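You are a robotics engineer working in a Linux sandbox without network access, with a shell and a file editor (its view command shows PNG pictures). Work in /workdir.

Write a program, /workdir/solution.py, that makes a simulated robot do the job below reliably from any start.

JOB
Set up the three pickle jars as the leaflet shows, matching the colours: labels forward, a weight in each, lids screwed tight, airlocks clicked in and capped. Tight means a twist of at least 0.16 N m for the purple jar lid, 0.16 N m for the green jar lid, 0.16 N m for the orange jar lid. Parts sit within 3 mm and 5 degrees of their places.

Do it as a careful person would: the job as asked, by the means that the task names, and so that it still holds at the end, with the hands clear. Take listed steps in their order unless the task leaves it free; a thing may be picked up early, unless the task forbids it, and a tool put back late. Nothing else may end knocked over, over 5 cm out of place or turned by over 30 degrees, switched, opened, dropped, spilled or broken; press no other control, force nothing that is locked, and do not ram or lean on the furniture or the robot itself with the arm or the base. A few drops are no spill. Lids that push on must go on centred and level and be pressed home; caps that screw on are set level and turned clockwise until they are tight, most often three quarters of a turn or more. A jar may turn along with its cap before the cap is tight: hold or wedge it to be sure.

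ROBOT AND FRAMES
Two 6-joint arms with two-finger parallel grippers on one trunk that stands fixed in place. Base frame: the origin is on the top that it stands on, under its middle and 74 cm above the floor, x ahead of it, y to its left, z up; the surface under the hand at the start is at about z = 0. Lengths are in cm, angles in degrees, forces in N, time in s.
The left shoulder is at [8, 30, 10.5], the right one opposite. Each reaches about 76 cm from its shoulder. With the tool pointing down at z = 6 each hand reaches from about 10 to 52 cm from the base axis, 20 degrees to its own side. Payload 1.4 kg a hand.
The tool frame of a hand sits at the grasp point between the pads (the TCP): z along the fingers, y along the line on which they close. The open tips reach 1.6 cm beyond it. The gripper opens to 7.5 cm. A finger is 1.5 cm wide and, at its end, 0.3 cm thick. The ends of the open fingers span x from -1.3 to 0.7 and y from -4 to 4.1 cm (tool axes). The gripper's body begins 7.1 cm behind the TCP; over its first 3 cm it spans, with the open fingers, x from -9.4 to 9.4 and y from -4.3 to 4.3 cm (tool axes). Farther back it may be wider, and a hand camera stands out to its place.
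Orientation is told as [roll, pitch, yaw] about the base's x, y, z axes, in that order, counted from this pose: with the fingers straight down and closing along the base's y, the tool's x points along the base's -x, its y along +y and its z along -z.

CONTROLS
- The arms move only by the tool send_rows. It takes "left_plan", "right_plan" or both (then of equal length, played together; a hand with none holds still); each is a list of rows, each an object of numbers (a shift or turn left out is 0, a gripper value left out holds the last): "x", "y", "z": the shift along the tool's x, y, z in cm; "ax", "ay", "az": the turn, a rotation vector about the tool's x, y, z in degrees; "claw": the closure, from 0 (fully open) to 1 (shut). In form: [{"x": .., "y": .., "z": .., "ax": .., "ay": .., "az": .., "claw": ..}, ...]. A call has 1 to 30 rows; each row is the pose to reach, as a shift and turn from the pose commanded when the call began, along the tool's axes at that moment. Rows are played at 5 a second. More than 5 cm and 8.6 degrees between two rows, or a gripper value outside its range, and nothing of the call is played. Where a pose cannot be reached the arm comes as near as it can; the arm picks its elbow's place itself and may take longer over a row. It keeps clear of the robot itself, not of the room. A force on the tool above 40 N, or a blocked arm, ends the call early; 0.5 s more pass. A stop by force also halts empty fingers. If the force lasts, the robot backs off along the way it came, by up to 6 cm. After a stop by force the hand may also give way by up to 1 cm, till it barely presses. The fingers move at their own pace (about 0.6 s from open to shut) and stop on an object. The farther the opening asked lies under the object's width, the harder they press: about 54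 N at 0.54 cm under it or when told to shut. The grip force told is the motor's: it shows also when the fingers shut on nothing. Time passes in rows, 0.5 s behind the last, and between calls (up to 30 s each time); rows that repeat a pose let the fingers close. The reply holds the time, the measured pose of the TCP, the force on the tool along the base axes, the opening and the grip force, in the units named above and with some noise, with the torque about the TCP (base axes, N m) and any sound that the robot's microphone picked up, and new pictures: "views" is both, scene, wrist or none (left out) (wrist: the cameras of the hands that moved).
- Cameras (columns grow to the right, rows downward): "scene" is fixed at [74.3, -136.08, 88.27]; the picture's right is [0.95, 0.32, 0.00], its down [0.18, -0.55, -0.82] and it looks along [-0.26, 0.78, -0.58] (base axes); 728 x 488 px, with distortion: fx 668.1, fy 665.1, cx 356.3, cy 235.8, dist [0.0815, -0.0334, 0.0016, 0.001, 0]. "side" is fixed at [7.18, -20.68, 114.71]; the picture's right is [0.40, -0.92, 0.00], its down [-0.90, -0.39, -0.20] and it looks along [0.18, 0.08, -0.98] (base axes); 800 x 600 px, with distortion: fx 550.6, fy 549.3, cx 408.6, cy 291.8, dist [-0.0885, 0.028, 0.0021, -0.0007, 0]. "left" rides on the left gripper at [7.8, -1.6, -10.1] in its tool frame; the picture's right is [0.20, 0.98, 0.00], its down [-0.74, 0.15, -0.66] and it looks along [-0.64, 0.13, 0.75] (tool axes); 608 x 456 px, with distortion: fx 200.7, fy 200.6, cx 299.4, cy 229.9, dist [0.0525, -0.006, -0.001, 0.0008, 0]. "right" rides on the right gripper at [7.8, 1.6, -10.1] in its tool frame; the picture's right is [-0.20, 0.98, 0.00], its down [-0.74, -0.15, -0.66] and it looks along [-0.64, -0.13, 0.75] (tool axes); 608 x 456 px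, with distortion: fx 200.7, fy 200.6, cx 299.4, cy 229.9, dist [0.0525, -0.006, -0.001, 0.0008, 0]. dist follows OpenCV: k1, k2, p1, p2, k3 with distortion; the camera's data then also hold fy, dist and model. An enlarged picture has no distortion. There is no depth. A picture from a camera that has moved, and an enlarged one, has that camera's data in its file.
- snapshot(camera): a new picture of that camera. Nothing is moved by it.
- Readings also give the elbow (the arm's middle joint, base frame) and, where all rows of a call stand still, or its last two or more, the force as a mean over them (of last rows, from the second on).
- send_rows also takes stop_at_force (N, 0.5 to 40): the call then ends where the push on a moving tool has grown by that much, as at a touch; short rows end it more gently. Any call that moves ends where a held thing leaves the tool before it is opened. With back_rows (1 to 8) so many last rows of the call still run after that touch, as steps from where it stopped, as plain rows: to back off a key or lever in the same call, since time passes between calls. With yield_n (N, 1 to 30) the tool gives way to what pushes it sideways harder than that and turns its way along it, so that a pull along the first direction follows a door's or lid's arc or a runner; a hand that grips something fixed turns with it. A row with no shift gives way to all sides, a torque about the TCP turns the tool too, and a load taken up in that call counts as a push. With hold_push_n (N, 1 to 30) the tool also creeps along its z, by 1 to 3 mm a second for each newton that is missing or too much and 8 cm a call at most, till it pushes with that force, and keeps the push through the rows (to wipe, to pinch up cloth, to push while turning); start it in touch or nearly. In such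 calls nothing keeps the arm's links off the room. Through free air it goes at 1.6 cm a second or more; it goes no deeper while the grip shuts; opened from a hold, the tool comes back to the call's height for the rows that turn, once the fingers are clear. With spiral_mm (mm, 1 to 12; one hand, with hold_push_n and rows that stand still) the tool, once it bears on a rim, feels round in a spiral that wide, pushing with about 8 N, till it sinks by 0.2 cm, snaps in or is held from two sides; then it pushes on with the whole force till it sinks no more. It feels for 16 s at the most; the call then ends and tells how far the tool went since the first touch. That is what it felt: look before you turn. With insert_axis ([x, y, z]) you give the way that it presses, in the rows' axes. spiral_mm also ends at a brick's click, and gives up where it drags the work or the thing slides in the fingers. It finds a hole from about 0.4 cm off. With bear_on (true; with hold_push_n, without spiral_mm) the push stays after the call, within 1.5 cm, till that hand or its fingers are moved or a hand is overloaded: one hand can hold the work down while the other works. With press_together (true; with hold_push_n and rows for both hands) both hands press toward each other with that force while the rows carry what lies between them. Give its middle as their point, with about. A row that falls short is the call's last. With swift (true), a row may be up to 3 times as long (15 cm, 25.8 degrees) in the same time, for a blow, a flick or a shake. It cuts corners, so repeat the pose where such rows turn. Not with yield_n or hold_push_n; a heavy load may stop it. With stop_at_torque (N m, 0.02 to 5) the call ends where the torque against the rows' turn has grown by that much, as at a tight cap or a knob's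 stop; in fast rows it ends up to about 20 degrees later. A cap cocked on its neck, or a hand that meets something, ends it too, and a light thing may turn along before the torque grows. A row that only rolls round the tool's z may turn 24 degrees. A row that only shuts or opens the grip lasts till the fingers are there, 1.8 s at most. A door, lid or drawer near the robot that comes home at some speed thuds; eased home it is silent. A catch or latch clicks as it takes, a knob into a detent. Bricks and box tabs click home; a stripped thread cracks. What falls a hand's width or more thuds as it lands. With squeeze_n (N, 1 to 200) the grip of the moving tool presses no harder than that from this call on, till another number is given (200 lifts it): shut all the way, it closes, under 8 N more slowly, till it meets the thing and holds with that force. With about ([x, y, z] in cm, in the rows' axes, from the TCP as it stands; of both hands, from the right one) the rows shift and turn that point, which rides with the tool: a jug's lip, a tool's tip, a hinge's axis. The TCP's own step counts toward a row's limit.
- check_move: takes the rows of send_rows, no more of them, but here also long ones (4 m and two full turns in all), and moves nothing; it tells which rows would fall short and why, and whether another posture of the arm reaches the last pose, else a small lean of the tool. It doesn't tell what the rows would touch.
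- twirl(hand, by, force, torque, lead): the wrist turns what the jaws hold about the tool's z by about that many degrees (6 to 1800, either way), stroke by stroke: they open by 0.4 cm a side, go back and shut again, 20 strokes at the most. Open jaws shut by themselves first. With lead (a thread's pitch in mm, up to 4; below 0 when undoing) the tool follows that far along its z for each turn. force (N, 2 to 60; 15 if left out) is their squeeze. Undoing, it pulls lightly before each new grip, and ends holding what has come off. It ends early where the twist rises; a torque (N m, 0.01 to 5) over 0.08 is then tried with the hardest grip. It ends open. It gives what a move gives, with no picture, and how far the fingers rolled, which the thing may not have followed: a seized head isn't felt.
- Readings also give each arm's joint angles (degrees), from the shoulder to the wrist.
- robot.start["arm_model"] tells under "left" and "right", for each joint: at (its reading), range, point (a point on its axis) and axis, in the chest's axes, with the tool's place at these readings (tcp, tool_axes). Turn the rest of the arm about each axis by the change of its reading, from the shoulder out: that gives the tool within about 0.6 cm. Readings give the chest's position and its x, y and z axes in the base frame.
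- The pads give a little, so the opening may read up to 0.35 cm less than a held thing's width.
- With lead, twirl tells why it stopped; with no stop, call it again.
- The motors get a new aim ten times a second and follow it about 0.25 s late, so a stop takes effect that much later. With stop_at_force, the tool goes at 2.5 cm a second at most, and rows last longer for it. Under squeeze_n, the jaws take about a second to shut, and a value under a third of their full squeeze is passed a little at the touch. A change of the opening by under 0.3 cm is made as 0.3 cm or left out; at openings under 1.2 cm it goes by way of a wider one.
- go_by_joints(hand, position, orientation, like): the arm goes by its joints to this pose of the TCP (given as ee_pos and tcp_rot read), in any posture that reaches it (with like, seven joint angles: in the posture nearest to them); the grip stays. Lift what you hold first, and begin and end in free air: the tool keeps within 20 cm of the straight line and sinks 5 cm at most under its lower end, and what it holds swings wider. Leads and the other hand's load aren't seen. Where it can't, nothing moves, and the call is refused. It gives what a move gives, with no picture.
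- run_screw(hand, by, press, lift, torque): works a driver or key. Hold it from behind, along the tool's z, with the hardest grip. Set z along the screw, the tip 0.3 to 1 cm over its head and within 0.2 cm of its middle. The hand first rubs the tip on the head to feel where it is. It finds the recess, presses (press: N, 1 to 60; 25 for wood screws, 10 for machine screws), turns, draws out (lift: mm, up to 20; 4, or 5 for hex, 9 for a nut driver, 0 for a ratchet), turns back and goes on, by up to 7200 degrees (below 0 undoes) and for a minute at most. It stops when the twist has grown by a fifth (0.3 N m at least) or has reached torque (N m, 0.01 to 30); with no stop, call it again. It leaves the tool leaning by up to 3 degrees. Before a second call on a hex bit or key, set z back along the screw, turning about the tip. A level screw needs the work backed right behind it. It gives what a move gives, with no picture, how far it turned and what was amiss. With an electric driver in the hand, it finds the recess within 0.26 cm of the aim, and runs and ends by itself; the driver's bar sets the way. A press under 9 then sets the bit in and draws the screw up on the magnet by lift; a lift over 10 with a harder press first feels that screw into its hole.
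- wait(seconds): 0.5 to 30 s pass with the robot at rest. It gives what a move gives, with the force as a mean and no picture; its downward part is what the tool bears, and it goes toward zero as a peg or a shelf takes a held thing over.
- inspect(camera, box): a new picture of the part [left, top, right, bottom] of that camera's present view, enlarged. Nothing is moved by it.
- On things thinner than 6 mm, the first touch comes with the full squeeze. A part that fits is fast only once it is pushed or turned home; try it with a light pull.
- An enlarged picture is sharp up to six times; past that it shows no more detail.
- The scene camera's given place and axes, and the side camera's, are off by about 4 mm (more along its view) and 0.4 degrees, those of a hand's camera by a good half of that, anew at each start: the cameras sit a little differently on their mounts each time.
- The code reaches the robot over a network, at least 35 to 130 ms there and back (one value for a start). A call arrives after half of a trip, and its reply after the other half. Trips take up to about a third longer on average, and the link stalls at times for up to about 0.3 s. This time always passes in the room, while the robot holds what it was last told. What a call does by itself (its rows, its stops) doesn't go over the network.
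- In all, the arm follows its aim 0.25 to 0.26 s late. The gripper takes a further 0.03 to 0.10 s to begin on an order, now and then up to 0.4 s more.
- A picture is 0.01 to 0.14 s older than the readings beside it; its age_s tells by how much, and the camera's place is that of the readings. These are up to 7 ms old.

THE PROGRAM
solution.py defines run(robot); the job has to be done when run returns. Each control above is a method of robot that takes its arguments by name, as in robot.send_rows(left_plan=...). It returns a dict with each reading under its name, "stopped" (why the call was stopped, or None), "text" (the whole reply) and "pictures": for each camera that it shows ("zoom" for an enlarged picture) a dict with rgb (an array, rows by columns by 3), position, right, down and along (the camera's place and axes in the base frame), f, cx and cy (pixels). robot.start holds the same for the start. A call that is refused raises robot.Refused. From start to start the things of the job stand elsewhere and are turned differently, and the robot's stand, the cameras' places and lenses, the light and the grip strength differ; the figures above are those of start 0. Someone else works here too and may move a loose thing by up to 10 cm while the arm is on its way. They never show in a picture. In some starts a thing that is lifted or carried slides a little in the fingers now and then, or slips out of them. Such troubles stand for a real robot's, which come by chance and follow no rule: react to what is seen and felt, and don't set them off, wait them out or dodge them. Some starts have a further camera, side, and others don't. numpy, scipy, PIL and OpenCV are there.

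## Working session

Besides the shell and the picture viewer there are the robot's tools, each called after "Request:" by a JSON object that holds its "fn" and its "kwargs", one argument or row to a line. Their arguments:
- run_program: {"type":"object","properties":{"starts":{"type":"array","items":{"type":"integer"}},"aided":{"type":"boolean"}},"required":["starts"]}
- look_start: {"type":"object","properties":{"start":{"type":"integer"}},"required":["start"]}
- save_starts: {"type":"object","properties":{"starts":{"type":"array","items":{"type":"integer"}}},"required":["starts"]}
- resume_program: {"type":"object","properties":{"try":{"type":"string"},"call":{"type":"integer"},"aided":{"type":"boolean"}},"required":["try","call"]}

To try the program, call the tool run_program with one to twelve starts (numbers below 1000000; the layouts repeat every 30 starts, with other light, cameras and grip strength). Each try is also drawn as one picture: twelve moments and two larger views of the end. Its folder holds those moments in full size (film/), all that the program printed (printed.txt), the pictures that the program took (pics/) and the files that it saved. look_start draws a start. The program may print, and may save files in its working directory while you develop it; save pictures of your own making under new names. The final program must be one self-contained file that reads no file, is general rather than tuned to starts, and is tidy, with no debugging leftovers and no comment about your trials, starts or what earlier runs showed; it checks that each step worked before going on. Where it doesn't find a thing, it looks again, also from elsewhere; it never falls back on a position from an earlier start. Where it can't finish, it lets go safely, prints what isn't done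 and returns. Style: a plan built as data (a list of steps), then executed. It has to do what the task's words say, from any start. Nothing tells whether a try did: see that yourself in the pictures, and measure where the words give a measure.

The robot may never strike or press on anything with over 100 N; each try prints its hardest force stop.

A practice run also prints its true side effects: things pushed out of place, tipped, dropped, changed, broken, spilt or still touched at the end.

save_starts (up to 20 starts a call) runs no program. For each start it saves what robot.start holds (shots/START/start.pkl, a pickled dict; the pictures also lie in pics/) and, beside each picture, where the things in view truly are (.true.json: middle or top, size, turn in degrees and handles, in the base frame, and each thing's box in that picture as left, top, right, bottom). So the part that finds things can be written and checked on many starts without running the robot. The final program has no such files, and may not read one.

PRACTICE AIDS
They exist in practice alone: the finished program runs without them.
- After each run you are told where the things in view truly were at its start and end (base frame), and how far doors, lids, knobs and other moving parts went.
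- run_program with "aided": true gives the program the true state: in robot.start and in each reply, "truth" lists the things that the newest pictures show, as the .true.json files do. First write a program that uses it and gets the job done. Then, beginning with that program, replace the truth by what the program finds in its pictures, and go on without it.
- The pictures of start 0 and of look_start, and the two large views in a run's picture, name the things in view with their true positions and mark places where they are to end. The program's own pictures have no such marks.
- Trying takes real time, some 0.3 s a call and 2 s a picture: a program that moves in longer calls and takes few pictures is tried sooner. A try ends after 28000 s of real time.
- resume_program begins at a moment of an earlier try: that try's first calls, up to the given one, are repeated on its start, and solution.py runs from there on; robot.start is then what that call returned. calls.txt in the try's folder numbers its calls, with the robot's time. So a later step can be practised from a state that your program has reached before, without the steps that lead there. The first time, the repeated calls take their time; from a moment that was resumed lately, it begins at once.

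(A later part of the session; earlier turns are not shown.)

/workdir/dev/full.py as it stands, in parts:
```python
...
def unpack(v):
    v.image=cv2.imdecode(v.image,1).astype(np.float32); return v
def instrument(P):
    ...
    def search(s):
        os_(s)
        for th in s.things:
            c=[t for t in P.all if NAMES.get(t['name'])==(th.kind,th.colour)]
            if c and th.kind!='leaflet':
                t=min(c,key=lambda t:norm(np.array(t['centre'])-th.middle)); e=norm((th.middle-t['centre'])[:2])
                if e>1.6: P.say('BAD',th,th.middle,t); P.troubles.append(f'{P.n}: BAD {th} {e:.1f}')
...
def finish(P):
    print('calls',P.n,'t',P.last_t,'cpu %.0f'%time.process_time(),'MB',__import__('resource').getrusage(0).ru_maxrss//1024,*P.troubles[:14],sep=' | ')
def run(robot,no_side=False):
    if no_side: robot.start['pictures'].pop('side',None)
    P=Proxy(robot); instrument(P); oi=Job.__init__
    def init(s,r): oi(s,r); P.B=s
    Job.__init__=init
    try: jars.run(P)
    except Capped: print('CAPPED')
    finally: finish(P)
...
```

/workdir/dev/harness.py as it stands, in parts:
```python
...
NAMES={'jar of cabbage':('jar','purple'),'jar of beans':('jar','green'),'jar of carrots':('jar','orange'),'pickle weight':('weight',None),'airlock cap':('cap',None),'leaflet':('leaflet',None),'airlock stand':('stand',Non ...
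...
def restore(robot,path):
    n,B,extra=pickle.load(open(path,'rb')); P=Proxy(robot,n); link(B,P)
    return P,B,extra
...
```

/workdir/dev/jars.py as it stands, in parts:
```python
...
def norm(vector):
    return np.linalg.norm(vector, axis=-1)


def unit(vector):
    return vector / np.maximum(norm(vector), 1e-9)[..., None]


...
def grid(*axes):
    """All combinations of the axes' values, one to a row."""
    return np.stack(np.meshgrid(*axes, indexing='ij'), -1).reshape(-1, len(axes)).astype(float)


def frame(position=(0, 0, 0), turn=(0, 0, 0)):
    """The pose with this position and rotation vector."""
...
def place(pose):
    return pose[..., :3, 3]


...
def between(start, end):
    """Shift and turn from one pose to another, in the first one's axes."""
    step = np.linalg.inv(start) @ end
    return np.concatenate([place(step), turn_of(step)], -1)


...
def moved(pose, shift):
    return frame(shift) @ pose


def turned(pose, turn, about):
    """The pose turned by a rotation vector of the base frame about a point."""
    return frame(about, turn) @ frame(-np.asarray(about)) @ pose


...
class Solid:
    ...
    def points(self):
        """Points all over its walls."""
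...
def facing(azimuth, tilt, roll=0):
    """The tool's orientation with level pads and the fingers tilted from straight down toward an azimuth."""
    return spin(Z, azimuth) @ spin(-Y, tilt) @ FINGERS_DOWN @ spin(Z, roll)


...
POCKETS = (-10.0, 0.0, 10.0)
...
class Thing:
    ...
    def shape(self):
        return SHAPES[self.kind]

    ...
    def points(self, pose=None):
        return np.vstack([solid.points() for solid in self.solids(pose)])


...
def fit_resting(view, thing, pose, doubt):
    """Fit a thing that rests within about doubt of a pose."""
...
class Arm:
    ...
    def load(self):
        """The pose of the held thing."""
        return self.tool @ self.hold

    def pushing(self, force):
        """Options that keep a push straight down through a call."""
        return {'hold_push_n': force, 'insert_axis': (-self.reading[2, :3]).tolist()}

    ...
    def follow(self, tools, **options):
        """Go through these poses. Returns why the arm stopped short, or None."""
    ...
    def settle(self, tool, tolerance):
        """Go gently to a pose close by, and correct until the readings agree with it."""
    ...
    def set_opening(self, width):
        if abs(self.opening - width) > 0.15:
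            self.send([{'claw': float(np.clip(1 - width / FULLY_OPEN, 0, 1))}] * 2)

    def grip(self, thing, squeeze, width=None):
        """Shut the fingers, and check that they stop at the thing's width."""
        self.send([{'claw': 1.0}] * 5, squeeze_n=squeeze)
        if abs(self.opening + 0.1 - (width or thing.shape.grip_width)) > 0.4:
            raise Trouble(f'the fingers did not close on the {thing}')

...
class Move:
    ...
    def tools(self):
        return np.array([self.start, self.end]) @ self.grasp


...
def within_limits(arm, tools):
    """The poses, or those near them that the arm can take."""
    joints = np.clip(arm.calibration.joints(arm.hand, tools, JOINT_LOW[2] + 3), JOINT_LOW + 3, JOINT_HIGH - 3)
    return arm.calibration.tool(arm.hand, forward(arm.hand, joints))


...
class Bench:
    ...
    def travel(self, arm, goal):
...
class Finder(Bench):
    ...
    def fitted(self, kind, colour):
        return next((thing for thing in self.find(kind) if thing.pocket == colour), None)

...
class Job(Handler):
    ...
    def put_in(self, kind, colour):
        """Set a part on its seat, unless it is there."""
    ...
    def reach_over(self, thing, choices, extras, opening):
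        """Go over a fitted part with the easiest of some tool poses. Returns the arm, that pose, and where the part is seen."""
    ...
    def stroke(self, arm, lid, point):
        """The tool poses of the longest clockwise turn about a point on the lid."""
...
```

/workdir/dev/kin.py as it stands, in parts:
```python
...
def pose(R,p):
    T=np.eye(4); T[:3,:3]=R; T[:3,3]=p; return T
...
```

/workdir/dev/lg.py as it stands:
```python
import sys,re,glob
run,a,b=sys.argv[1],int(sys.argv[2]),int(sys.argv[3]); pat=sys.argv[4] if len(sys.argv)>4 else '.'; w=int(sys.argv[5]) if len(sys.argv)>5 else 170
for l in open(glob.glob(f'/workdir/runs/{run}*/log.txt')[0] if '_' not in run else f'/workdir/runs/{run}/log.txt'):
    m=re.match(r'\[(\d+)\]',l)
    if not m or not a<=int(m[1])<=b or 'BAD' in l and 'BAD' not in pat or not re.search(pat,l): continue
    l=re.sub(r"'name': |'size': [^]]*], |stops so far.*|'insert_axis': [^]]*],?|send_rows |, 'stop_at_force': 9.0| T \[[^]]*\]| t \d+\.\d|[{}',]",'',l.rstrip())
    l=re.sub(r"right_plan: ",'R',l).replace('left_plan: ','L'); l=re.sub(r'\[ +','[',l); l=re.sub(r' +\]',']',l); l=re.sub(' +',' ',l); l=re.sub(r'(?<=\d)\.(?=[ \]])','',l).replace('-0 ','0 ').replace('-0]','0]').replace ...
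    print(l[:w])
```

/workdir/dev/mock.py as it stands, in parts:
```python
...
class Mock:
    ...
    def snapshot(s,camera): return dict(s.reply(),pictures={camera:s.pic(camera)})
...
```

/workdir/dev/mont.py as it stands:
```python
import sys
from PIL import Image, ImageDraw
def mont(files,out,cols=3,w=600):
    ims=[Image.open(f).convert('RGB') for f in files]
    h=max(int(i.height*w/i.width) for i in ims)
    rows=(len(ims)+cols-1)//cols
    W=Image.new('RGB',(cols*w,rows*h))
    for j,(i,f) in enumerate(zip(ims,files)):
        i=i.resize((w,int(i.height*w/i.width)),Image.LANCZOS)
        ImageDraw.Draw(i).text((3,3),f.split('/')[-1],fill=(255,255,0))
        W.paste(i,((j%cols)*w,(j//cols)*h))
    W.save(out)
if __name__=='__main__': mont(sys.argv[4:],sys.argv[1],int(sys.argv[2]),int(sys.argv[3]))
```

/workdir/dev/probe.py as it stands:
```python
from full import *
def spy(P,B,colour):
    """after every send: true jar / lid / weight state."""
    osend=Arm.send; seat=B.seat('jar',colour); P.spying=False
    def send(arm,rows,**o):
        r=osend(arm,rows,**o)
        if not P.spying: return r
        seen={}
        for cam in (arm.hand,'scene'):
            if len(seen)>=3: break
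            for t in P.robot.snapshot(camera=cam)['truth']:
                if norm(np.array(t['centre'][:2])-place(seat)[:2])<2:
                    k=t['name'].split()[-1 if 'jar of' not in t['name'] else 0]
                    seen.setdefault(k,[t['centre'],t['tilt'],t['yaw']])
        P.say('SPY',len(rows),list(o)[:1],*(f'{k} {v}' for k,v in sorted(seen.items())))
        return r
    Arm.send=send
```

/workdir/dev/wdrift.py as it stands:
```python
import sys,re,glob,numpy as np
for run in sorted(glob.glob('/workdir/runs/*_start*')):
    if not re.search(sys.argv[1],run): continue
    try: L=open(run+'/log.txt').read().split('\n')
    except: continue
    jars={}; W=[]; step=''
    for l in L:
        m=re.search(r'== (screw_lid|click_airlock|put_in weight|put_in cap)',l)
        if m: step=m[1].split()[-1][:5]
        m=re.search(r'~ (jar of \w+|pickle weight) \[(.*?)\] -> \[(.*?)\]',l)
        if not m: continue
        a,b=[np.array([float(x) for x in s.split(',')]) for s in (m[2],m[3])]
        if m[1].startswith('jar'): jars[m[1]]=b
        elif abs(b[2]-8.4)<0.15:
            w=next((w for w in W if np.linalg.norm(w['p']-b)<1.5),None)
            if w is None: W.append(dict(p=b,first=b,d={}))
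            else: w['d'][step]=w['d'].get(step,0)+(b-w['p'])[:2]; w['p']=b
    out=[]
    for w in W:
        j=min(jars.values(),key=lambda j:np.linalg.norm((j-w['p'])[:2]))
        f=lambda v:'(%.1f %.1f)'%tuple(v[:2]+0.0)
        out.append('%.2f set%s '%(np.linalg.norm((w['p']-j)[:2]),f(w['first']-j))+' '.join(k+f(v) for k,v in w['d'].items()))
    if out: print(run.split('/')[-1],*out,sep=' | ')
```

```bash
cd /workdir/dev; python lg.py 033_start8 760 900 'SPY|SINK|~' 190
```

```text
[760] SINK orange lid True [-0.08 0.05 -0.12]
[763] ~ jar of carrots [31.9 -25.0 5.5] -> [32.0 -25.0 5.5] yaw -90.0 -90.0 tilt 0
[763] ~ pickle weight [31.6 -25.0 8.4] -> [31.7 -24.9 8.4] yaw -116.0 -116.0 tilt 0
[763] ~ orange jar lid [31.9 -25.0 12.3] -> [32.0 -25.0 10.8] yaw 165.0 165.0 tilt 0
[764] SPY 2 [] jar [[32.0 -25.0 5.5] 0 -90.0] lid [[32.0 -25.0 10.8] 0 165.0] weight [[31.7 -24.9 8.4] 0 -116.0]
[765] SPY 2 [] jar [[32.0 -25.0 5.5] 0 -90.0] lid [[32.0 -25.0 10.8] 0 165.0] weight [[31.7 -24.9 8.4] 0 -116.0]
[767] SPY 16 [] jar [[32.0 -25.0 5.5] 0 -90.0] lid [[32.0 -25.0 10.8] 0 165.0] weight [[31.7 -24.9 8.4] 0 -116.0]
[768] SPY 8 [stop_at_force] jar [[32.0 -25.0 5.5] 0 -90.0] lid [[32.0 -25.0 10.8] 0 165.0] weight [[31.7 -24.9 8.4] 0 -116.0]
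[769] SPY 1 [stop_at_force] jar [[32.0 -25.0 5.5] 0 -90.0] lid [[32.0 -25.0 10.8] 0 165.0] weight [[31.7 -24.9 8.4] 0 -116.0]
[770] SPY 5 [squeeze_n] jar [[32.0 -25.0 5.5] 0 -90.0] lid [[32.0 -25.0 10.8] 0 165.0] weight [[31.8 -24.9 8.4] 0 -116.0]
[771] SPY 24 [stop_at_torque] jar [[32.0 -25.1 5.6] 1 -91.0] lid [[31.9 -25.2 10.8] 1 45.0] weight [[31.7 -25.1 8.5] 1 -118.0]
[772] SPY 2 [] jar [[32.0 -25.0 5.5] 0 -91.0] lid [[32.0 -25.0 10.7] 0 46.0] weight [[31.7 -24.9 8.4] 0 -117.0]
[773] SPY 24 [] jar [[32.0 -25.0 5.5] 0 -91.0] lid [[32.0 -25.0 10.7] 0 46.0] weight [[31.7 -24.9 8.4] 0 -117.0]
[774] SPY 5 [squeeze_n] jar [[32.0 -25.0 5.5] 0 -91.0] lid [[32.0 -25.0 10.7] 0 46.0] weight [[31.7 -24.9 8.4] 0 -117.0]
[775] SPY 24 [stop_at_torque] jar [[32.0 -25.1 5.5] 1 -91.0] lid [[32.0 -25.1 10.6] 1 -73.0] weight [[31.8 -25.0 8.5] 1 -118.0]
[776] SPY 2 [] jar [[32.0 -25.0 5.5] 0 -91.0] lid [[32.0 -25.0 10.6] 0 -73.0] weight [[31.8 -24.8 8.4] 0 -119.0]
[777] SPY 24 [] jar [[32.0 -25.0 5.5] 0 -91.0] lid [[32.0 -25.0 10.6] 0 -73.0] weight [[31.8 -24.8 8.4] 0 -119.0]
[778] SPY 1 [stop_at_force] jar [[32.0 -25.0 5.5] 0 -91.0] lid [[32.0 -25.0 10.6] 0 -73.0] weight [[31.8 -24.8 8.4] 0 -119.0]
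[779] SPY 1 [stop_at_force] jar [[32.0 -25.0 5.5] 0 -91.0] lid [[32.0 -25.0 10.6] 0 -73.0] weight [[31.8 -24.8 8.4] 0 -119.0]
[780] SPY 5 [squeeze_n] jar [[32.0 -25.0 5.5] 0 -91.0] lid [[32.0 -25.0 10.6] 0 -73.0] weight [[31.8 -24.8 8.4] 0 -119.0]
[781] SPY 24 [stop_at_torque] jar [[32.0 -25.0 5.5] 0 -92.0] lid [[32.0 -25.0 10.4] 0 168.0] weight [[31.8 -24.9 8.4] 0 -119.0]
[782] SPY 2 [] jar [[32.0 -25.0 5.5] 0 -92.0] lid [[32.0 -25.0 10.4] 0 168.0] weight [[31.8 -24.9 8.4] 0 -119.0]
[783] SPY 24 [] jar [[32.0 -25.0 5.5] 0 -92.0] lid [[32.0 -25.0 10.4] 0 168.0] weight [[31.8 -24.9 8.4] 0 -119.0]
[784] SPY 1 [stop_at_force] jar [[32.0 -25.0 5.5] 0 -92.0] lid [[32.0 -25.0 10.4] 0 168.0] weight [[31.8 -24.9 8.4] 0 -119.0]
[785] SPY 5 [squeeze_n] jar [[32.0 -25.0 5.5] 0 -92.0] lid [[32.0 -25.0 10.4] 0 168.0] weight [[31.8 -24.9 8.4] 0 -119.0]
[786] SPY 24 [stop_at_torque] jar [[32.0 -25.1 5.6] 1 -92.0] lid [[31.9 -25.2 10.4] 1 49.0] weight [[31.7 -25.0 8.5] 1 -119.0]
[787] SPY 2 [] jar [[32.0 -25.0 5.5] 0 -92.0] lid [[32.0 -25.0 10.3] 0 49.0] weight [[31.7 -24.8 8.4] 0 -118.0]
[788] SPY 24 [] jar [[32.0 -25.0 5.5] 0 -92.0] lid [[32.0 -25.0 10.3] 0 49.0] weight [[31.7 -24.8 8.4] 0 -118.0]
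[789] SPY 1 [stop_at_force] jar [[32.0 -25.0 5.5] 0 -92.0] lid [[32.0 -25.0 10.3] 0 49.0] weight [[31.7 -24.8 8.4] 0 -118.0]
[790] SPY 5 [squeeze_n] jar [[32.0 -25.0 5.5] 0 -92.0] lid [[32.0 -25.0 10.3] 0 49.0] weight [[31.7 -24.8 8.4] 0 -118.0]
[791] SPY 24 [stop_at_torque] jar [[32.0 -25.1 5.5] 1 -92.0] lid [[32.0 -25.1 10.2] 1 -70.0] weight [[31.7 -24.9 8.5] 1 -119.0]
[792] SPY 2 [] jar [[32.0 -25.0 5.5] 0 -92.0] lid [[32.0 -25.0 10.2] 0 -70.0] weight [[31.8 -24.8 8.4] 0 -119.0]
[793] SPY 24 [] jar [[32.0 -25.0 5.5] 0 -92.0] lid [[32.0 -25.0 10.2] 0 -70.0] weight [[31.8 -24.8 8.4] 0 -119.0]
[794] SPY 1 [stop_at_force] jar [[32.0 -25.0 5.5] 0 -92.0] lid [[32.0 -25.0 10.2] 0 -70.0] weight [[31.8 -24.8 8.4] 0 -119.0]
[795] SPY 1 [stop_at_force] jar [[32.0 -25.0 5.5] 0 -92.0] lid [[32.0 -25.0 10.2] 0 -70.0] weight [[31.8 -24.8 8.4] 0 -119.0]
[796] SPY 5 [squeeze_n] jar [[32.0 -25.0 5.5] 0 -92.0] lid [[32.0 -25.0 10.2] 0 -70.0] weight [[31.8 -24.8 8.4] 0 -119.0]
[797] SPY 24 [stop_at_torque] jar [[32.0 -25.1 5.6] 1 -92.0] lid [[32.0 -25.1 10.1] 1 172.0] weight [[31.8 -24.9 8.5] 1 -119.0]
[798] SPY 2 [] jar [[32.0 -25.0 5.5] 0 -91.0] lid [[32.0 -25.0 10.0] 0 173.0] weight [[31.7 -24.8 8.4] 0 -118.0]
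[799] SPY 24 [] jar [[32.0 -25.0 5.5] 0 -91.0] lid [[32.0 -25.0 10.0] 0 173.0] weight [[31.7 -24.8 8.4] 0 -118.0]
[800] SPY 5 [squeeze_n] jar [[32.0 -25.0 5.5] 0 -91.0] lid [[32.0 -25.0 10.0] 0 173.0] weight [[31.8 -24.8 8.4] 0 -118.0]
[801] SPY 24 [stop_at_torque] jar [[32.0 -25.0 5.5] 0 -92.0] lid [[32.0 -25.0 10.0] 0 163.0] weight [[31.8 -24.8 8.4] 0 -118.0]
[802] SPY 2 [] jar [[32.0 -25.0 5.5] 0 -92.0] lid [[32.0 -25.0 10.0] 0 163.0] weight [[31.8 -24.8 8.4] 0 -118.0]
[803] SPY 3 [] jar [[32.0 -25.0 5.5] 0 -92.0] lid [[32.0 -25.0 10.0] 0 163.0] weight [[31.8 -24.8 8.4] 0 -118.0]
[804] SPY 1 [stop_at_force] jar [[32.0 -25.0 5.5] 0 -92.0] lid [[32.0 -25.0 10.0] 0 163.0] weight [[31.8 -24.8 8.4] 0 -118.0]
[805] SPY 5 [squeeze_n] jar [[32.0 -25.0 5.5] 0 -92.0] lid [[32.0 -25.0 10.0] 0 163.0] weight [[31.8 -24.8 8.4] 0 -118.0]
[806] SPY 24 [stop_at_torque] jar [[32.0 -25.0 5.5] 0 -91.0] lid [[32.0 -25.0 10.0] 0 164.0] weight [[31.7 -24.7 8.4] 0 -118.0]
[807] SPY 2 [] jar [[32.0 -25.0 5.5] 0 -91.0] lid [[32.0 -25.0 10.0] 0 164.0] weight [[31.7 -24.7 8.4] 0 -118.0]
[808] SPY 4 [] jar [[32.0 -25.0 5.5] 0 -91.0] lid [[32.0 -25.0 10.0] 0 164.0] weight [[31.7 -24.7 8.4] 0 -118.0]
[809] ~ pickle weight [31.7 -24.9 8.4] -> [31.7 -24.7 8.4] yaw -116.0 -118.0 tilt 0
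[809] ~ orange jar lid [32.0 -25.0 10.8] -> [32.0 -25.0 10.0] yaw 165.0 164.0 tilt 0
```

```bash
cd /workdir && cat >> dev/probe.py <<'EOF'
def state(P,B,arm,colour):
    seat=B.seat('jar',colour); seen={}
    for cam in (arm.hand,'scene','side'):
        if len(seen)>=3 or cam not in P.start['pictures'] and cam=='side' and len(B.cameras)<2: break
        for t in P.robot.snapshot(camera=cam)['truth']:
            if norm(np.array(t['centre'][:2])-place(seat)[:2])<2:
                k=t['name'].split()[-1 if 'jar of' not in t['name'] else 0]
                seen.setdefault(k,t)
    return seen
def fmt(s):
    g=lambda k:s.get(k,{'centre':[0,0,0],'tilt':-1,'yaw':0})
    return 'lid %.1f %.1f %.1f t%d y%d jar %.1f %.1f w %.1f %.1f'%(*g('lid')['centre'],g('jar')['tilt'],g('lid')['yaw'],*g('jar')['centre'][:2],*g('weight')['centre'][:2])
def strokes(P,B,colour,variants,n=4):
    B.put_in('lid',colour); lid=B.fitted('lid',colour)
    azimuths,tilts=grid(AZIMUTHS,(20,30,40)).T; grip=lid.shape.grip_z*Z
    arm,_,seen=B.reach_over(lid,frame(place(lid.pose)+grip)@facing(azimuths,tilts)@frame(-Z),tilts/20,FULLY_OPEN)
    point=place(seen)+grip; tools=B.stroke(arm,lid,point); B.travel(arm,within_limits(arm,tools[0]@BACKED_OFF)); tot=0
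    def one(sign,squeeze=30,push=0,soft=0,tag=''):
        nonlocal tot
        ts=tools[::sign]; sunk=tot/900
        if norm(between(arm.tool,ts[0])[3:])>20: arm.follow(moved(ts[::-1],-sunk*Z))
        arm.settle(moved(ts[0],-sunk*Z),0.15); arm.grip(lid,squeeze); start=arm.tool
        angles=5*sign*np.arange(1,len(ts))
        turns=moved(turned(start,np.outer(-angles,Z),point),np.outer(-angles/900*(not push),Z))
        arm.follow(turns,stop_at_torque=0.3,**(arm.pushing(push) if push else {}))
        tot+=sign*norm(between(start,arm.tool)[3:]); a=fmt(state(P,B,arm,colour)); m=''
        if soft:
            arm.send([{'claw':1.0}]*3,squeeze_n=soft); m=fmt(state(P,B,arm,colour))[:21]
        arm.set_opening(7.2)
        P.say('EXP',tag,sign,a,'|',m,'|',fmt(state(P,B,arm,colour)))
    P.say('EXP start',fmt(state(P,B,arm,colour)))
    one(1,6,3,0,'first')
    for v in variants:
        for sign in (1,-1):
            for _ in range(n): one(sign,*v,tag=str(v))
EOF
cat > solution.py <<'EOF'
import sys; sys.path.insert(0,'/workdir/dev')
from probe import *
def run(robot):
    P,B,_=restore(robot,'/workdir/runs/031_start8/cp_10_738.pkl'); instrument(P)
    try: strokes(P,B,'orange',[(6,0,0),(30,0,0),(6,0,1),(6,3,0),(30,3,1)])
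    finally: finish(P)
EOF
```

```text
(no output)
```

Request:
{"fn": "resume_program", "kwargs": {
  "try": "031_start8",
  "call": 738,
  "aided": true
}}

```text
start 8: the program ran to its end; ended at 1734 s after 336 calls; force stops 0; side effects: none; picture: runs/034_start8/film.png
truly, at the start (base frame, cm): jar of cabbage middle [56.9, 22.2, 4.7], turned 83.0 degrees; pickle weight middle [27.1, -51.6, 1.2], turned -3.0 degrees; airlock cap middle [44.0, -33.2, 0.8], turned 145.0 degrees; jar of beans middle [42.3, -15.8, 4.7], turned -152.0 degrees; pickle weight middle [18.7, -50.6, 1.2], turned 44.0 degrees; airlock cap middle [14.4, -28.5, 0.8], turned -170.0 degrees; jar of carrots middle [19.2, -10.5, 4.7], turned 98.0 degrees; pickle weight middle [22.3, -41.6, 1.2], turned -126.0 degrees; airlock cap middle [26.4, -62.7, 0.8], turned -124.0 degrees; purple jar lid middle [20.4, 21.5, 1.2], turned -166.0 degrees; purple airlock middle [16.2, -42.8, 1.5], turned 27.0 degrees; green jar lid middle [53.3, 9.7, 1.2], turned -84.0 degrees; green airlock middle [21.4, -29.6, 1.5], turned 76.0 degrees; orange jar lid middle [20.4, 4.5, 1.2], turned -136.0 degrees; orange airlock middle [28.4, -32.2, 1.5], turned 162.0 degrees; airlock stand middle [37.5, -45.5, 0.9], turned -90.0 degrees
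truly, at the end (base frame, cm): jar of cabbage middle [32.0, -5.0, 5.5], turned -90.0 degrees; pickle weight middle [32.3, -14.8, 8.4], turned 75.0 degrees; airlock cap middle [44.0, -33.2, 0.8], turned 145.0 degrees; jar of beans middle [32.0, -15.0, 5.5], turned -91.0 degrees; airlock cap middle [14.4, -28.5, 0.8], turned -170.0 degrees; jar of carrots middle [32.0, -25.0, 5.5], turned -89.0 degrees; pickle weight middle [32.3, -25.1, 8.4], turned -110.0 degrees; airlock cap middle [26.4, -62.7, 0.8], turned -124.0 degrees; purple jar lid middle [32.0, -5.0, 10.0], turned -119.0 degrees; purple airlock middle [16.2, -42.8, 1.5], turned 27.0 degrees; green jar lid middle [32.0, -15.0, 10.0], turned -156.0 degrees; green airlock middle [21.4, -29.6, 1.5], turned 76.0 degrees; orange jar lid middle [32.0, -25.0, 10.7], turned 47.0 degrees; orange airlock middle [12.0, 7.9, 1.5], turned -180.0 degrees; airlock stand middle [37.5, -45.5, 0.9], turned -90.0 degrees; leaflet middle [62.7, -26.8, 13.3], turned -76.0 degrees
calls | 975 | t | 1733.6 | cpu 9 | MB | 117
```

```bash
cd /workdir/dev; python lg.py 034_start8 760 1900 'EXP' 190
```

```text
[768] EXP start lid 32.1 -25.0 10.8 t0 y164 jar 32.1 -25.0 w 32.1 -25.2
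[773] EXP first 1 lid 32.1 -25.0 10.7 t0 y45 jar 32.1 -25.0 w 32.1 -25.2 | | lid 32.1 -25.0 10.7 t0 y45 jar 32.1 -25.0 w 32.1 -25.2
[778] EXP (6 0 0) 1 lid 32.0 -25.1 10.6 t1 y-74 jar 32.0 -25.0 w 32.0 -25.2 | | lid 32.0 -25.0 10.6 t0 y-74 jar 32.0 -25.0 w 32.0 -25.1
[782] EXP (6 0 0) 1 lid 32.0 -25.1 10.5 t1 y168 jar 32.0 -25.0 w 32.0 -25.2 | | lid 32.0 -25.0 10.4 t0 y168 jar 32.0 -25.0 w 32.0 -25.1
[787] EXP (6 0 0) 1 lid 32.0 -25.1 10.3 t1 y49 jar 32.0 -25.1 w 32.0 -25.2 | | lid 32.0 -25.0 10.3 t0 y49 jar 32.0 -25.0 w 32.1 -25.0
[792] EXP (6 0 0) 1 lid 31.9 -25.2 10.2 t1 y-70 jar 32.0 -25.1 w 32.0 -25.2 | | lid 32.0 -25.0 10.2 t0 y-70 jar 32.0 -25.0 w 32.0 -25.0
[796] EXP (6 0 0) -1 lid 31.9 -25.0 10.3 t0 y49 jar 32.0 -25.0 w 32.0 -25.0 | | lid 32.0 -25.0 10.3 t0 y49 jar 32.0 -25.0 w 32.0 -25.0
[800] EXP (6 0 0) -1 lid 32.0 -25.0 10.4 t0 y168 jar 32.0 -25.0 w 32.0 -25.0 | | lid 32.0 -25.0 10.4 t0 y168 jar 32.0 -25.0 w 32.0 -25.0
[804] EXP (6 0 0) -1 lid 31.9 -25.0 10.6 t0 y-73 jar 32.0 -25.0 w 32.0 -25.0 | | lid 32.0 -25.0 10.6 t0 y-73 jar 32.0 -25.0 w 32.0 -25.0
[808] EXP (6 0 0) -1 lid 32.0 -25.0 10.7 t0 y46 jar 32.0 -25.0 w 32.0 -25.0 | | lid 32.0 -25.0 10.7 t0 y46 jar 32.0 -25.0 w 32.0 -25.0
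[815] EXP (30 0 0) 1 lid 32.0 -25.1 10.6 t1 y-72 jar 32.0 -25.0 w 32.0 -25.1 | | lid 32.0 -25.0 10.6 t0 y-72 jar 32.0 -25.0 w 32.0 -25.0
[820] EXP (30 0 0) 1 lid 31.9 -25.2 10.5 t2 y169 jar 32.0 -25.1 w 32.0 -25.2 | | lid 32.0 -25.0 10.4 t0 y170 jar 32.0 -25.0 w 32.1 -25.0
[825] EXP (30 0 0) 1 lid 32.0 -25.1 10.3 t1 y51 jar 32.0 -25.0 w 32.1 -25.2 | | lid 32.0 -25.0 10.3 t0 y51 jar 32.0 -25.0 w 32.2 -25.0
[830] EXP (30 0 0) 1 lid 31.9 -25.2 10.2 t1 y-68 jar 32.0 -25.1 w 32.1 -25.2 | | lid 32.0 -25.0 10.2 t0 y-67 jar 32.0 -25.0 w 32.2 -25.1
[833] EXP (30 0 0) -1 lid 31.9 -24.9 10.3 t1 y52 jar 32.0 -25.0 w 32.2 -25.0 | | lid 32.0 -25.0 10.3 t0 y52 jar 32.0 -25.0 w 32.2 -25.1
[839] EXP (30 0 0) -1 lid 31.9 -24.9 10.5 t1 y171 jar 32.0 -25.0 w 32.2 -25.0 | | lid 32.0 -25.0 10.4 t0 y171 jar 32.0 -25.0 w 32.2 -25.1
[843] EXP (30 0 0) -1 lid 31.9 -25.0 10.6 t1 y-70 jar 31.9 -25.0 w 32.1 -25.0 | | lid 32.0 -25.0 10.6 t0 y-70 jar 32.0 -25.0 w 32.2 -25.1
[847] EXP (30 0 0) -1 lid 31.9 -24.9 10.7 t1 y49 jar 32.0 -25.0 w 32.2 -25.1 | | lid 32.0 -25.0 10.7 t0 y49 jar 32.0 -25.0 w 32.2 -25.1
[853] EXP (6 0 1) 1 lid 32.1 -25.0 10.6 t0 y-71 jar 32.1 -25.0 w 32.2 -25.1 | lid 32.1 -25.0 10.6 t | lid 32.1 -24.9 10.6 t0 y-71 jar 32.1 -24.9 w 32.3 -25.0
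[860] EXP (6 0 1) 1 lid 32.1 -25.1 10.5 t1 y171 jar 32.1 -25.0 w 32.2 -25.2 | lid 32.1 -25.0 10.5 t | lid 32.1 -25.0 10.4 t0 y171 jar 32.1 -25.0 w 32.3 -25.0
[866] EXP (6 0 1) 1 lid 32.0 -25.1 10.3 t1 y52 jar 32.0 -25.0 w 32.2 -25.2 | lid 32.0 -25.1 10.3 t | lid 32.0 -25.0 10.3 t0 y52 jar 32.0 -25.0 w 32.2 -25.1
[871] EXP (6 0 1) 1 lid 32.0 -25.1 10.2 t1 y-67 jar 32.0 -25.0 w 32.2 -25.2 | lid 32.0 -25.1 10.2 t | lid 32.0 -25.0 10.2 t0 y-67 jar 32.0 -25.0 w 32.3 -25.0
[879] EXP (6 0 1) -1 lid 31.9 -25.0 10.3 t0 y52 jar 32.0 -25.0 w 32.2 -25.1 | lid 32.0 -25.0 10.3 t | lid 32.0 -25.0 10.3 t0 y52 jar 32.0 -25.0 w 32.2 -25.1
[885] EXP (6 0 1) -1 lid 32.0 -25.0 10.4 t0 y171 jar 32.0 -25.0 w 32.2 -25.1 | lid 32.0 -25.0 10.4 t | lid 32.0 -25.0 10.4 t0 y171 jar 32.0 -25.0 w 32.2 -25.1
[890] EXP (6 0 1) -1 lid 32.0 -25.0 10.6 t0 y-70 jar 32.0 -25.0 w 32.2 -25.1 | lid 32.0 -25.0 10.6 t | lid 32.0 -25.0 10.6 t0 y-69 jar 32.0 -25.0 w 32.2 -25.1
[895] EXP (6 0 1) -1 lid 31.9 -25.0 10.7 t0 y49 jar 32.0 -25.0 w 32.2 -25.1 | lid 31.9 -25.0 10.7 t | lid 32.0 -25.0 10.7 t0 y50 jar 32.0 -25.0 w 32.2 -25.1
[899] EXP (6 3 0) 1 lid 32.1 -24.9 10.6 t0 y-70 jar 32.1 -24.9 w 32.3 -25.0 | | lid 32.1 -24.9 10.6 t0 y-70 jar 32.1 -24.9 w 32.3 -25.0
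[905] EXP (6 3 0) 1 lid 32.1 -24.9 10.4 t0 y172 jar 32.1 -24.9 w 32.3 -25.0 | | lid 32.1 -24.9 10.4 t0 y171 jar 32.1 -24.9 w 32.3 -25.0
[910] EXP (6 3 0) 1 lid 32.1 -24.9 10.3 t0 y52 jar 32.1 -24.9 w 32.3 -25.0 | | lid 32.1 -24.9 10.3 t0 y52 jar 32.1 -24.9 w 32.3 -25.0
[915] EXP (6 3 0) 1 lid 32.1 -24.9 10.2 t0 y-67 jar 32.1 -25.0 w 32.3 -25.0 | | lid 32.1 -25.0 10.2 t0 y-67 jar 32.1 -25.0 w 32.3 -25.0
[919] EXP (6 3 0) -1 lid 32.1 -25.0 10.3 t0 y52 jar 32.1 -25.0 w 32.3 -25.0 | | lid 32.1 -25.0 10.3 t0 y52 jar 32.1 -25.0 w 32.3 -25.0
[923] EXP (6 3 0) -1 lid 32.0 -25.0 10.4 t0 y170 jar 32.0 -25.0 w 32.2 -25.0 | | lid 32.0 -25.0 10.4 t0 y170 jar 32.0 -25.0 w 32.2 -25.0
[928] EXP (6 3 0) -1 lid 32.0 -25.0 10.6 t0 y-71 jar 32.0 -25.0 w 32.2 -25.0 | | lid 32.0 -25.0 10.6 t0 y-71 jar 32.0 -25.0 w 32.2 -25.0
[932] EXP (6 3 0) -1 lid 32.0 -25.0 10.7 t0 y48 jar 32.0 -25.0 w 32.2 -25.1 | | lid 32.0 -25.0 10.7 t0 y48 jar 32.0 -25.0 w 32.2 -25.1
[938] EXP (30 3 1) 1 lid 32.0 -25.1 10.6 t1 y-71 jar 32.1 -25.0 w 32.3 -25.2 | lid 32.1 -25.0 10.6 t | lid 32.1 -24.9 10.6 t0 y-72 jar 32.1 -24.9 w 32.3 -25.0
[945] EXP (30 3 1) 1 lid 32.0 -25.2 10.5 t2 y169 jar 32.0 -25.1 w 32.3 -25.2 | lid 32.0 -25.1 10.5 t | lid 32.1 -25.0 10.4 t0 y169 jar 32.1 -25.0 w 32.3 -25.0
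[950] EXP (30 3 1) 1 lid 32.0 -25.2 10.4 t2 y50 jar 32.0 -25.1 w 32.2 -25.2 | lid 32.1 -25.1 10.3 t | lid 32.1 -25.0 10.3 t0 y50 jar 32.1 -25.0 w 32.3 -25.0
[956] EXP (30 3 1) 1 lid 32.0 -25.3 10.2 t2 y-69 jar 32.0 -25.1 w 32.3 -25.3 | lid 32.0 -25.1 10.2 t | lid 32.1 -25.0 10.2 t0 y-70 jar 32.1 -25.0 w 32.3 -25.1
[960] EXP (30 3 1) -1 lid 32.0 -24.9 10.4 t1 y49 jar 32.0 -24.9 w 32.2 -25.0 | lid 32.0 -25.0 10.3 t | lid 32.1 -25.0 10.3 t0 y50 jar 32.1 -25.0 w 32.3 -25.1
[965] EXP (30 3 1) -1 lid 32.0 -24.8 10.5 t1 y168 jar 32.0 -24.9 w 32.2 -24.9 | lid 32.0 -25.0 10.4 t | lid 32.1 -25.0 10.4 t0 y169 jar 32.1 -25.0 w 32.3 -25.1
[970] EXP (30 3 1) -1 lid 31.9 -25.0 10.6 t1 y-73 jar 32.0 -25.0 w 32.2 -25.0 | lid 32.0 -25.0 10.6 t | lid 32.1 -25.0 10.6 t0 y-72 jar 32.1 -25.0 w 32.3 -25.0
[975] EXP (30 3 1) -1 lid 32.0 -24.9 10.7 t1 y46 jar 32.0 -25.0 w 32.2 -25.0 | lid 32.0 -25.0 10.7 t | lid 32.0 -25.0 10.7 t0 y47 jar 32.0 -25.0 w 32.3 -25.1
```

```bash
cd /workdir/dev; python lg.py 034_start8 750 768 '.' 170; python lg.py 033_start8 755 763 '.' 170
```

```text
[750] held orange lid ok q 0.64 vis 0.89 moved [0 0 0 0.5 0.3 -0.1] at [20.51 4.49 4.15] lean 0.6 err [-0.09 -0.01 0.15] tilt 0 yaw -135.0 70 right
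[751] R25 pos [31.68 -24.79 15.11] F [1.5 -0.2 2.5] w 5.74 32.7
[752] R1 pos [31.92 -24.87 14.85] F [-0.3 0.3 0.4] w 5.74 32.7
[753] held orange lid ok q 0.56 vis 0.89 moved [0 0 0 0 -0.1 0.1] at [32.1 -25.12 13.34] lean 0.3 err [0.1 -0.22 -0.16] tilt 1 yaw 165.0 10 right
[754] sight_rack rack ok q 0.62 vis 0.49 moved [0.2 0 0 0 -0.2 -0.1] at [32.01 -15.29 1.17] lean 0.2 right
[755] R3 pos [31.79 -25.0 13.57] F [1.6 0.8 0.7] w 5.74 32.3
[756] held orange lid ok q 0.58 vis 0.89 moved [0 0 0 -0.1 0.1 0] at [31.94 -25.26 12.07] lean 0.1 err [0.04 -0.16 -0.13] tilt 1 yaw 165.0 10 right
[757] sight_rack rack ok q 0.61 vis 0.47 moved [0.1 -0.1 0 -0.1 -0.2 -0.1] at [31.97 -15.26 1.19] lean 0.2 right
[758] held orange lid ok q 0.58 vis 0.89 moved [0 0 0 0 0 0] at [31.93 -25.26 12.07] lean 0.0 err [0.03 -0.16 -0.13] tilt 1 yaw 165.0 10 right
[759] R1 pos [31.77 -24.97 13.32] F [1.6 0.7 0.5] w 5.74 32.0
[760] R2 pos [31.83 -25.04 12.85] F [0.7 0.6 0.8] w 5.74 32.1
[761] R1 pos [31.86 -25.02 12.76] F [-0.6 0.4 1.6] w 5.74 32.2
[762] R6 hold_push_n: 3 pos [31.83 -24.94 12.17] F [0.61 0.49 2.02] w 5.74 32.0
[762] SINK orange lid True [0.01 0.05 -0.17]
[763] R2 pos [31.84 -24.91 12.06] F [0.46 0.24 1.67] w 7.44 0.1
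[764] R4 pos [31.95 -24.91 16.03] F [-1.3 -0.7 -1.6] w 7.44 0.0
[765] ~ jar of carrots [31.9 -25.0 5.5] -> [32.1 -25.0 5.5] yaw -90.0 -90.0 tilt 0
[765] ~ pickle weight [31.6 -25.0 8.4] -> [32.1 -25.2 8.4] yaw -116.0 -114.0 tilt 0
[765] ~ orange jar lid [31.9 -25.1 12.2] -> [32.1 -25.0 10.8] yaw 165.0 164.0 tilt 0
[765] m orange lid ok q 0.58 vis 1.00 moved [0 0.1 -0.1 -1 -0.4 0] at [32.1 -25.17 10.67] lean 1.1 err [0 -0.17 -0.13] tilt 0 yaw 164.0 -90 right
[766] R2 pos [30.59 -25.28 15.65] F [1.8 0.6 1.4] w 7.44 0.1
[767] m orange lid ok q 0.69 vis 1.00 moved [0.1 0.1 -0.1 -0.6 -0.1 0] at [32.13 -25.22 10.7] lean 0.6 err [0.03 -0.22 -0.1] tilt 0 yaw 164.0 -90 right
[768] R16 pos [31.64 -26.56 15.47] F [0.0 0.8 0.0] w 7.44 0.1
[768] EXP start lid 32.1 -25.0 10.8 t0 y164 jar 32.1 -25.0 w 32.1 -25.2
[755] held orange lid ok q 0.58 vis 0.90 moved [0 0 0 -0.1 0 0.2] at [31.96 -25.16 12.08] lean 0.3 err [0.06 -0.16 -0.22] tilt 1 yaw 165.0 10 right
[756] ~ pickle weight [32.1 -4.9 8.4] -> [32.3 -14.8 8.4] yaw 152.0 75.0 tilt 0
[756] sight_rack rack ok q 0.62 vis 0.47 moved [0.1 -0.1 0 -0.1 -0.2 0.1] at [31.94 -15.2 1.16] lean 0.2 right
[757] held orange lid ok q 0.59 vis 0.90 moved [0 0 0 0 0 0] at [31.94 -25.17 12.09] lean 0.2 err [0.04 -0.17 -0.21] tilt 1 yaw 165.0 10 right
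[758] R1 pos [31.98 -24.95 13.41] F [0.3 -0.7 -0.1] w 5.72 32.5
[759] R2 pos [31.88 -24.86 12.78] F [1.6 -0.1 1.4] w 5.72 32.1
[760] R6 hold_push_n: 3 pos [31.87 -24.86 12.28] F [1.7 0.41 2.89] w 5.72 32.6
[760] SINK orange lid True [-0.08 0.05 -0.12]
[761] R2 pos [31.78 -24.82 12.17] F [1.73 0.27 1.9] w 7.32 0.0
[762] R4 pos [31.82 -24.76 16.15] F [-1.8 0.0 -1.1] w 7.32 0.0
[763] ~ jar of carrots [31.9 -25.0 5.5] -> [32.0 -25.0 5.5] yaw -90.0 -90.0 tilt 0
[763] ~ pickle weight [31.6 -25.0 8.4] -> [31.7 -24.9 8.4] yaw -116.0 -116.0 tilt 0
[763] ~ orange jar lid [31.9 -25.0 12.3] -> [32.0 -25.0 10.8] yaw 165.0 165.0 tilt 0
[763] m orange lid ok q 0.60 vis 1.00 moved [0 0 -0.1 -0.9 -0.3 0] at [32.02 -25.12 10.69] lean 0.9 err [0.02 -0.12 -0.11] tilt 0 yaw 165.0 -90 right
[763] == screw_lid orange
[763] == put_in lid orange
```

```bash
cd /workdir/runs && python ../dev/mont.py /tmp/m.png 3 520 031_start8/fits/0426_measure_weight.jpg 031_start8/fits/0414_measure_held_weight.jpg 031_start8/fits/0390_measure_weight.jpg 031_start0/fits/0529_measure_weight.jpg 031_start3/pics/$(ls 031_start3/pics | grep -m1 "^4[0-9][0-9]_right.png") 031_start8/pics/425_zoom.png 2>&1 | tail -2; ls 031_start8/pics | grep -E "^42[0-9]_.*png"
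```

```text
    fp = builtins.open(filename, "rb")
FileNotFoundError: [Errno 2] No such file or directory: '031_start8/pics/425_zoom.png'
420_zoom.png
428_zoom.png
429_side.png
```

```bash
cd /workdir/runs && python ../dev/mont.py /tmp/m.png 2 600 031_start8/fits/0426_measure_weight.jpg 031_start8/fits/0414_measure_held_weight.jpg 031_start8/fits/0390_measure_weight.jpg 031_start0/fits/0529_measure_weight.jpg
```

```text
(no output)
```

View /tmp/m.png

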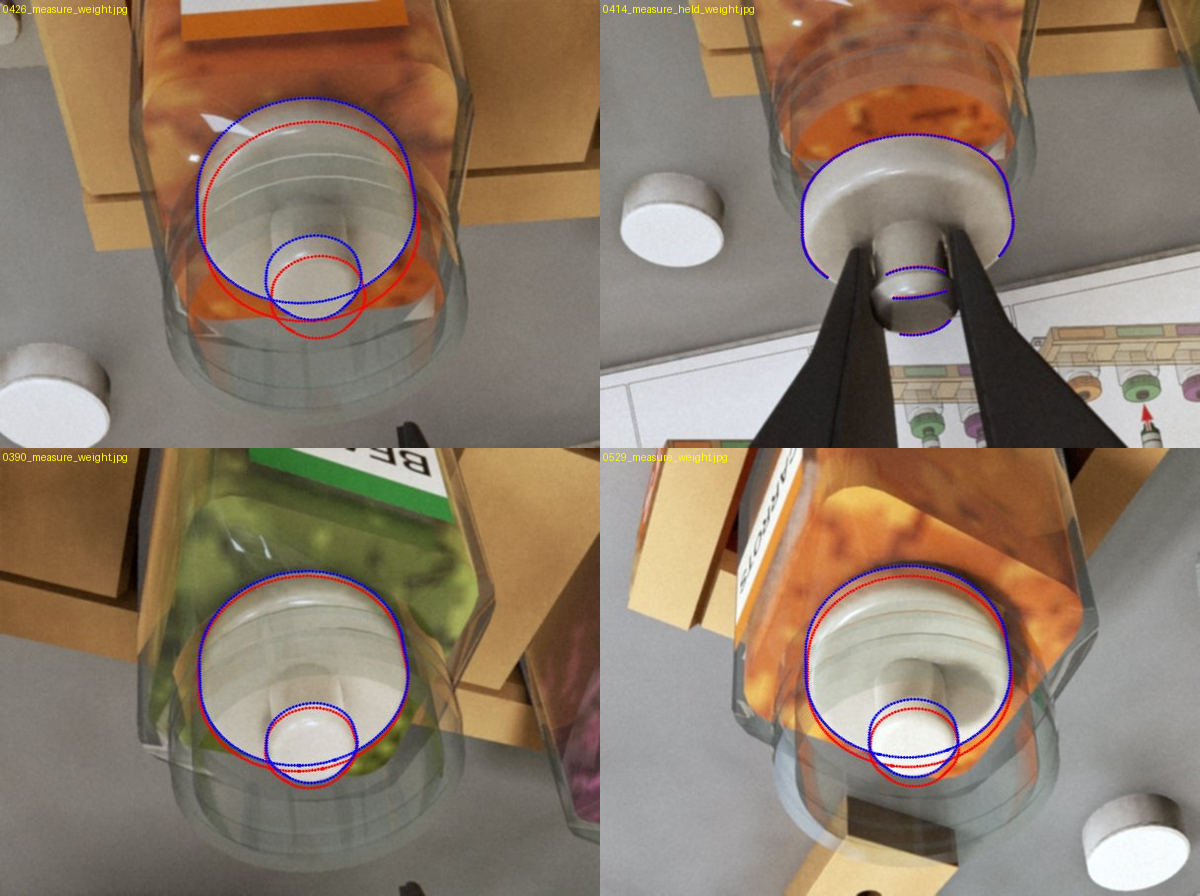

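```bash
cd /workdir/dev && cat > wref.py <<'EOF'
from full import *
import re,glob
from multiprocessing import Pool
def samples():
    for run in sorted(glob.glob('/workdir/runs/*_start*')):
        if not re.search('02[789]|031',run): continue
        jars={}; last=None; pend=None
        for l in open(run+'/log.txt'):
            m=re.search(r'~ (jar of \w+) \[(.*?)\] -> \[(.*?)\]',l)
            if m: jars[m[1]]=np.array([float(x) for x in m[3].split(',')])
            m=re.match(r'\[(\d+)\] +sight_rack rack ok',l)
            if m: last=int(m[1])
            if 'SINK weight True' in l: pend=last
            m=re.match(r'\[(\d+)\] +measure weight ok',l)
            if m and pend: yield run,int(m[1]),pend,dict(jars); pend=None
def one(s):
    run,n,r,jars=s
    view,th,start,f,t=pickle.load(open(f'{run}/fits/{n:04d}_measure_weight.pkl','rb')); unpack(view)
    rv,rack,_,rf,_=pickle.load(open(f'{run}/fits/{r:04d}_sight_rack_rack.pkl','rb'))
    name,j=min(jars.items(),key=lambda kv:norm((kv[1]-t['centre'])[:2])); true=(np.array(t['centre'])-j)[:2]
    seat=min((rf.pose@frame([x,0,7.2]) for x in POCKETS),key=lambda p:norm(place(p)-place(f.pose)))
    jar=Thing('jar',NAMES[name][1],start@frame(-6.4*Z),'x'); view.screens=view.screens+[th.points(f.pose)]
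    jf=fit_resting(view,jar,jar.pose,0.3)
    mid=place(f.pose@frame(0.45*Z))
    # same, with the weight's height tied to the reference
    eye=place(view.pose); ray=mid-eye
    def tied(ref): p=eye+ray*(ref[2]-eye[2])/ray[2]; return (p-ref)[:2]
    a=place(seat@frame(0.45*Z)); b=place(jf.pose@frame(6.85*Z))
    d=unit(ray[:2]); R=np.array([d,[-d[1],d[0]]])
    return np.r_[true,R@((mid-a)[:2]-true),R@(tied(a)-true),R@((mid-b)[:2]-true),R@(tied(b)-true),jf.quality]
if __name__=='__main__':
    A=np.array(Pool(2).map(one,list(samples()))); print(len(A))
    print('true | rack | rack tied | jar | jar tied (along view, across)'); print('mean',A.mean(0)); print('sd  ',A.std(0)); print('max ',np.abs(A).max(0)); print(np.sort(A[:,-1]))
EOF
OMP_NUM_THREADS=1 python wref.py
```

```text
32
true | rack | rack tied | jar | jar tied (along view, across)
mean [-0.24 -0.94  0.01 -0.01 -0.28 -0.01 -0.57  0.79 -0.52  0.79  0.69]
sd   [1.08 5.17 0.07 0.14 1.07 0.14 2.72 4.4  2.74 4.4  0.16]
max  [ 6.2  29.7   0.18  0.62  6.23  0.62 15.7  25.31 15.78 25.31  0.97]
[0.02 0.5  0.52 0.55 0.59 0.59 0.59 0.61 0.62 0.63 0.64 0.64 0.65 0.67 0.72 0.73 0.73 0.74 0.75 0.75 0.75 0.76 0.76 0.77 0.77 0.8  0.81 0.81 0.84 0.84 0.86 0.97]
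```

```bash
cd /workdir/dev && sed -i 's/print(len(A))/A=A[np.abs(A[:,:2]).max(1)<0.7]; print(len(A))/' wref.py && OMP_NUM_THREADS=1 python wref.py
```

```text
31
true | rack | rack tied | jar | jar tied (along view, across)
mean [-0.05 -0.01  0.02  0.01 -0.08  0.01 -0.08  0.   -0.03  0.    0.71]
sd   [0.12 0.1  0.06 0.08 0.07 0.08 0.07 0.05 0.05 0.05 0.11]
max  [0.3  0.2  0.13 0.2  0.34 0.2  0.24 0.1  0.12 0.1  0.97]
[0.5  0.52 0.55 0.59 0.59 0.59 0.61 0.62 0.63 0.64 0.64 0.65 0.67 0.72 0.73 0.73 0.74 0.75 0.75 0.75 0.76 0.76 0.77 0.77 0.8  0.81 0.81 0.84 0.84 0.86 0.97]
```

```bash
cd /workdir/dev && cat > jref.py <<'EOF'
from full import *
import re,glob
from multiprocessing import Pool
def samples():
    for run in sorted(glob.glob('/workdir/runs/*_start*')):
        if not re.search('029|031',run): continue
        jars={}; held=None
        for l in open(run+'/log.txt'):
            m=re.search(r'~ (jar of \w+) \[(.*?)\] -> \[(.*?)\]',l)
            if m: jars[m[1]]=np.array([float(x) for x in m[3].split(',')])
            m=re.match(r'\[(\d+)\] +measure_held (\w+ )?(lid|weight) ok',l)
            if m: held=(int(m[1]),m[3])
            m=re.match(r'\[(\d+)\] +sight_rack rack ok.* (left|right)',l)
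            if m and held and held[0]==int(m[1])-1: yield run,*held,dict(jars),m[2]
def one(s):
    run,n,kind,jars,hand=s
    _,th,_,f,t=pickle.load(open(f'{run}/fits/{n:04d}_measure_held_{kind}.pkl','rb'))
    view,rack,start,rf,_=pickle.load(open(f'{run}/fits/{n+1:04d}_sight_rack_rack.pkl','rb')); unpack(view)
    if not t: return np.full(9,9.)
    name,j=min(jars.items(),key=lambda kv:norm((kv[1]-t['centre'])[:2])); true=(np.array(t['centre'])-j)[:2]
    mid=place(f.pose@frame(1.2*Z))
    seat=min((rf.pose@frame([x,0,0.8]) for x in POCKETS),key=lambda p:norm(place(p)-mid))
    s0=min((start@frame([x,0,0.8]) for x in POCKETS),key=lambda p:norm(place(p)-mid))
    jar=Thing('jar',NAMES[name][1],s0,'x')
    view.screens=[s for s in view.screens if not(norm((s.mean(0)-place(s0))[:2])<1 and s[:,2].min()<9)]
    jf=fit_resting(view,jar,jar.pose,0.4)
    a=place(seat@frame(9*Z)); b=place(jf.pose@frame(9*Z))
    d=unit((mid-place(view.pose))[:2]); R=np.array([d,[-d[1],d[0]]])
    return np.r_[true,R@((mid-a)[:2]-true),R@((mid-b)[:2]-true),jf.quality,jf.in_sight,(kind=='lid')+2*(hand=='left')]
if __name__=='__main__':
    A=np.array(Pool(2).map(one,list(samples()))); A=A[np.abs(A[:,:2]).max(1)<1.5]
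    print('true | rack | jar (along view, across) q vis')
    for k in range(4):
        B=A[A[:,-1]==k]
        if len(B): print(['weight R','lid R','weight L','lid L'][k],len(B)); print(' mean',B.mean(0)); print(' sd  ',B.std(0)); print(' max ',np.abs(B).max(0),'min',B[:,-3:-1].min(0))
EOF
OMP_NUM_THREADS=1 python jref.py
```

```text
true | rack | jar (along view, across) q vis
weight R 59
 mean [-0.04  0.02 -0.02  0.02 -0.1   0.01  0.76  0.91  0.  ]
 sd   [0.26 0.24 0.38 0.06 0.34 0.07 0.16 0.03 0.  ]
 max  [1.3  1.3  2.03 0.17 1.98 0.22 1.1  0.96 0.  ] min [0.41 0.8 ]
lid R 56
 mean [-0.04 -0.02  0.    0.01 -0.11  0.03  0.73  0.82  1.  ]
 sd   [0.11 0.12 0.07 0.06 0.1  0.07 0.17 0.05 0.  ]
 max  [0.3  0.4  0.18 0.18 0.36 0.19 0.95 0.93 1.  ] min [0.42 0.71]
weight L 4
 mean [-0.12 -0.08  0.01  0.06 -0.1   0.01  0.68  0.88  2.  ]
 sd   [0.13 0.11 0.08 0.03 0.06 0.04 0.16 0.06 0.  ]
 max  [0.3  0.2  0.11 0.1  0.15 0.08 0.95 0.95 2.  ] min [0.58 0.81]
lid L 18
 mean [ 0.27 -0.03 -0.16 -0.23 -0.25  0.1   0.48  0.85  3.  ]
 sd   [0.22 0.14 0.15 0.13 0.24 0.07 0.07 0.07 0.  ]
 max  [0.5  0.2  0.34 0.36 0.71 0.22 0.76 0.94 3.  ] min [0.41 0.75]
```

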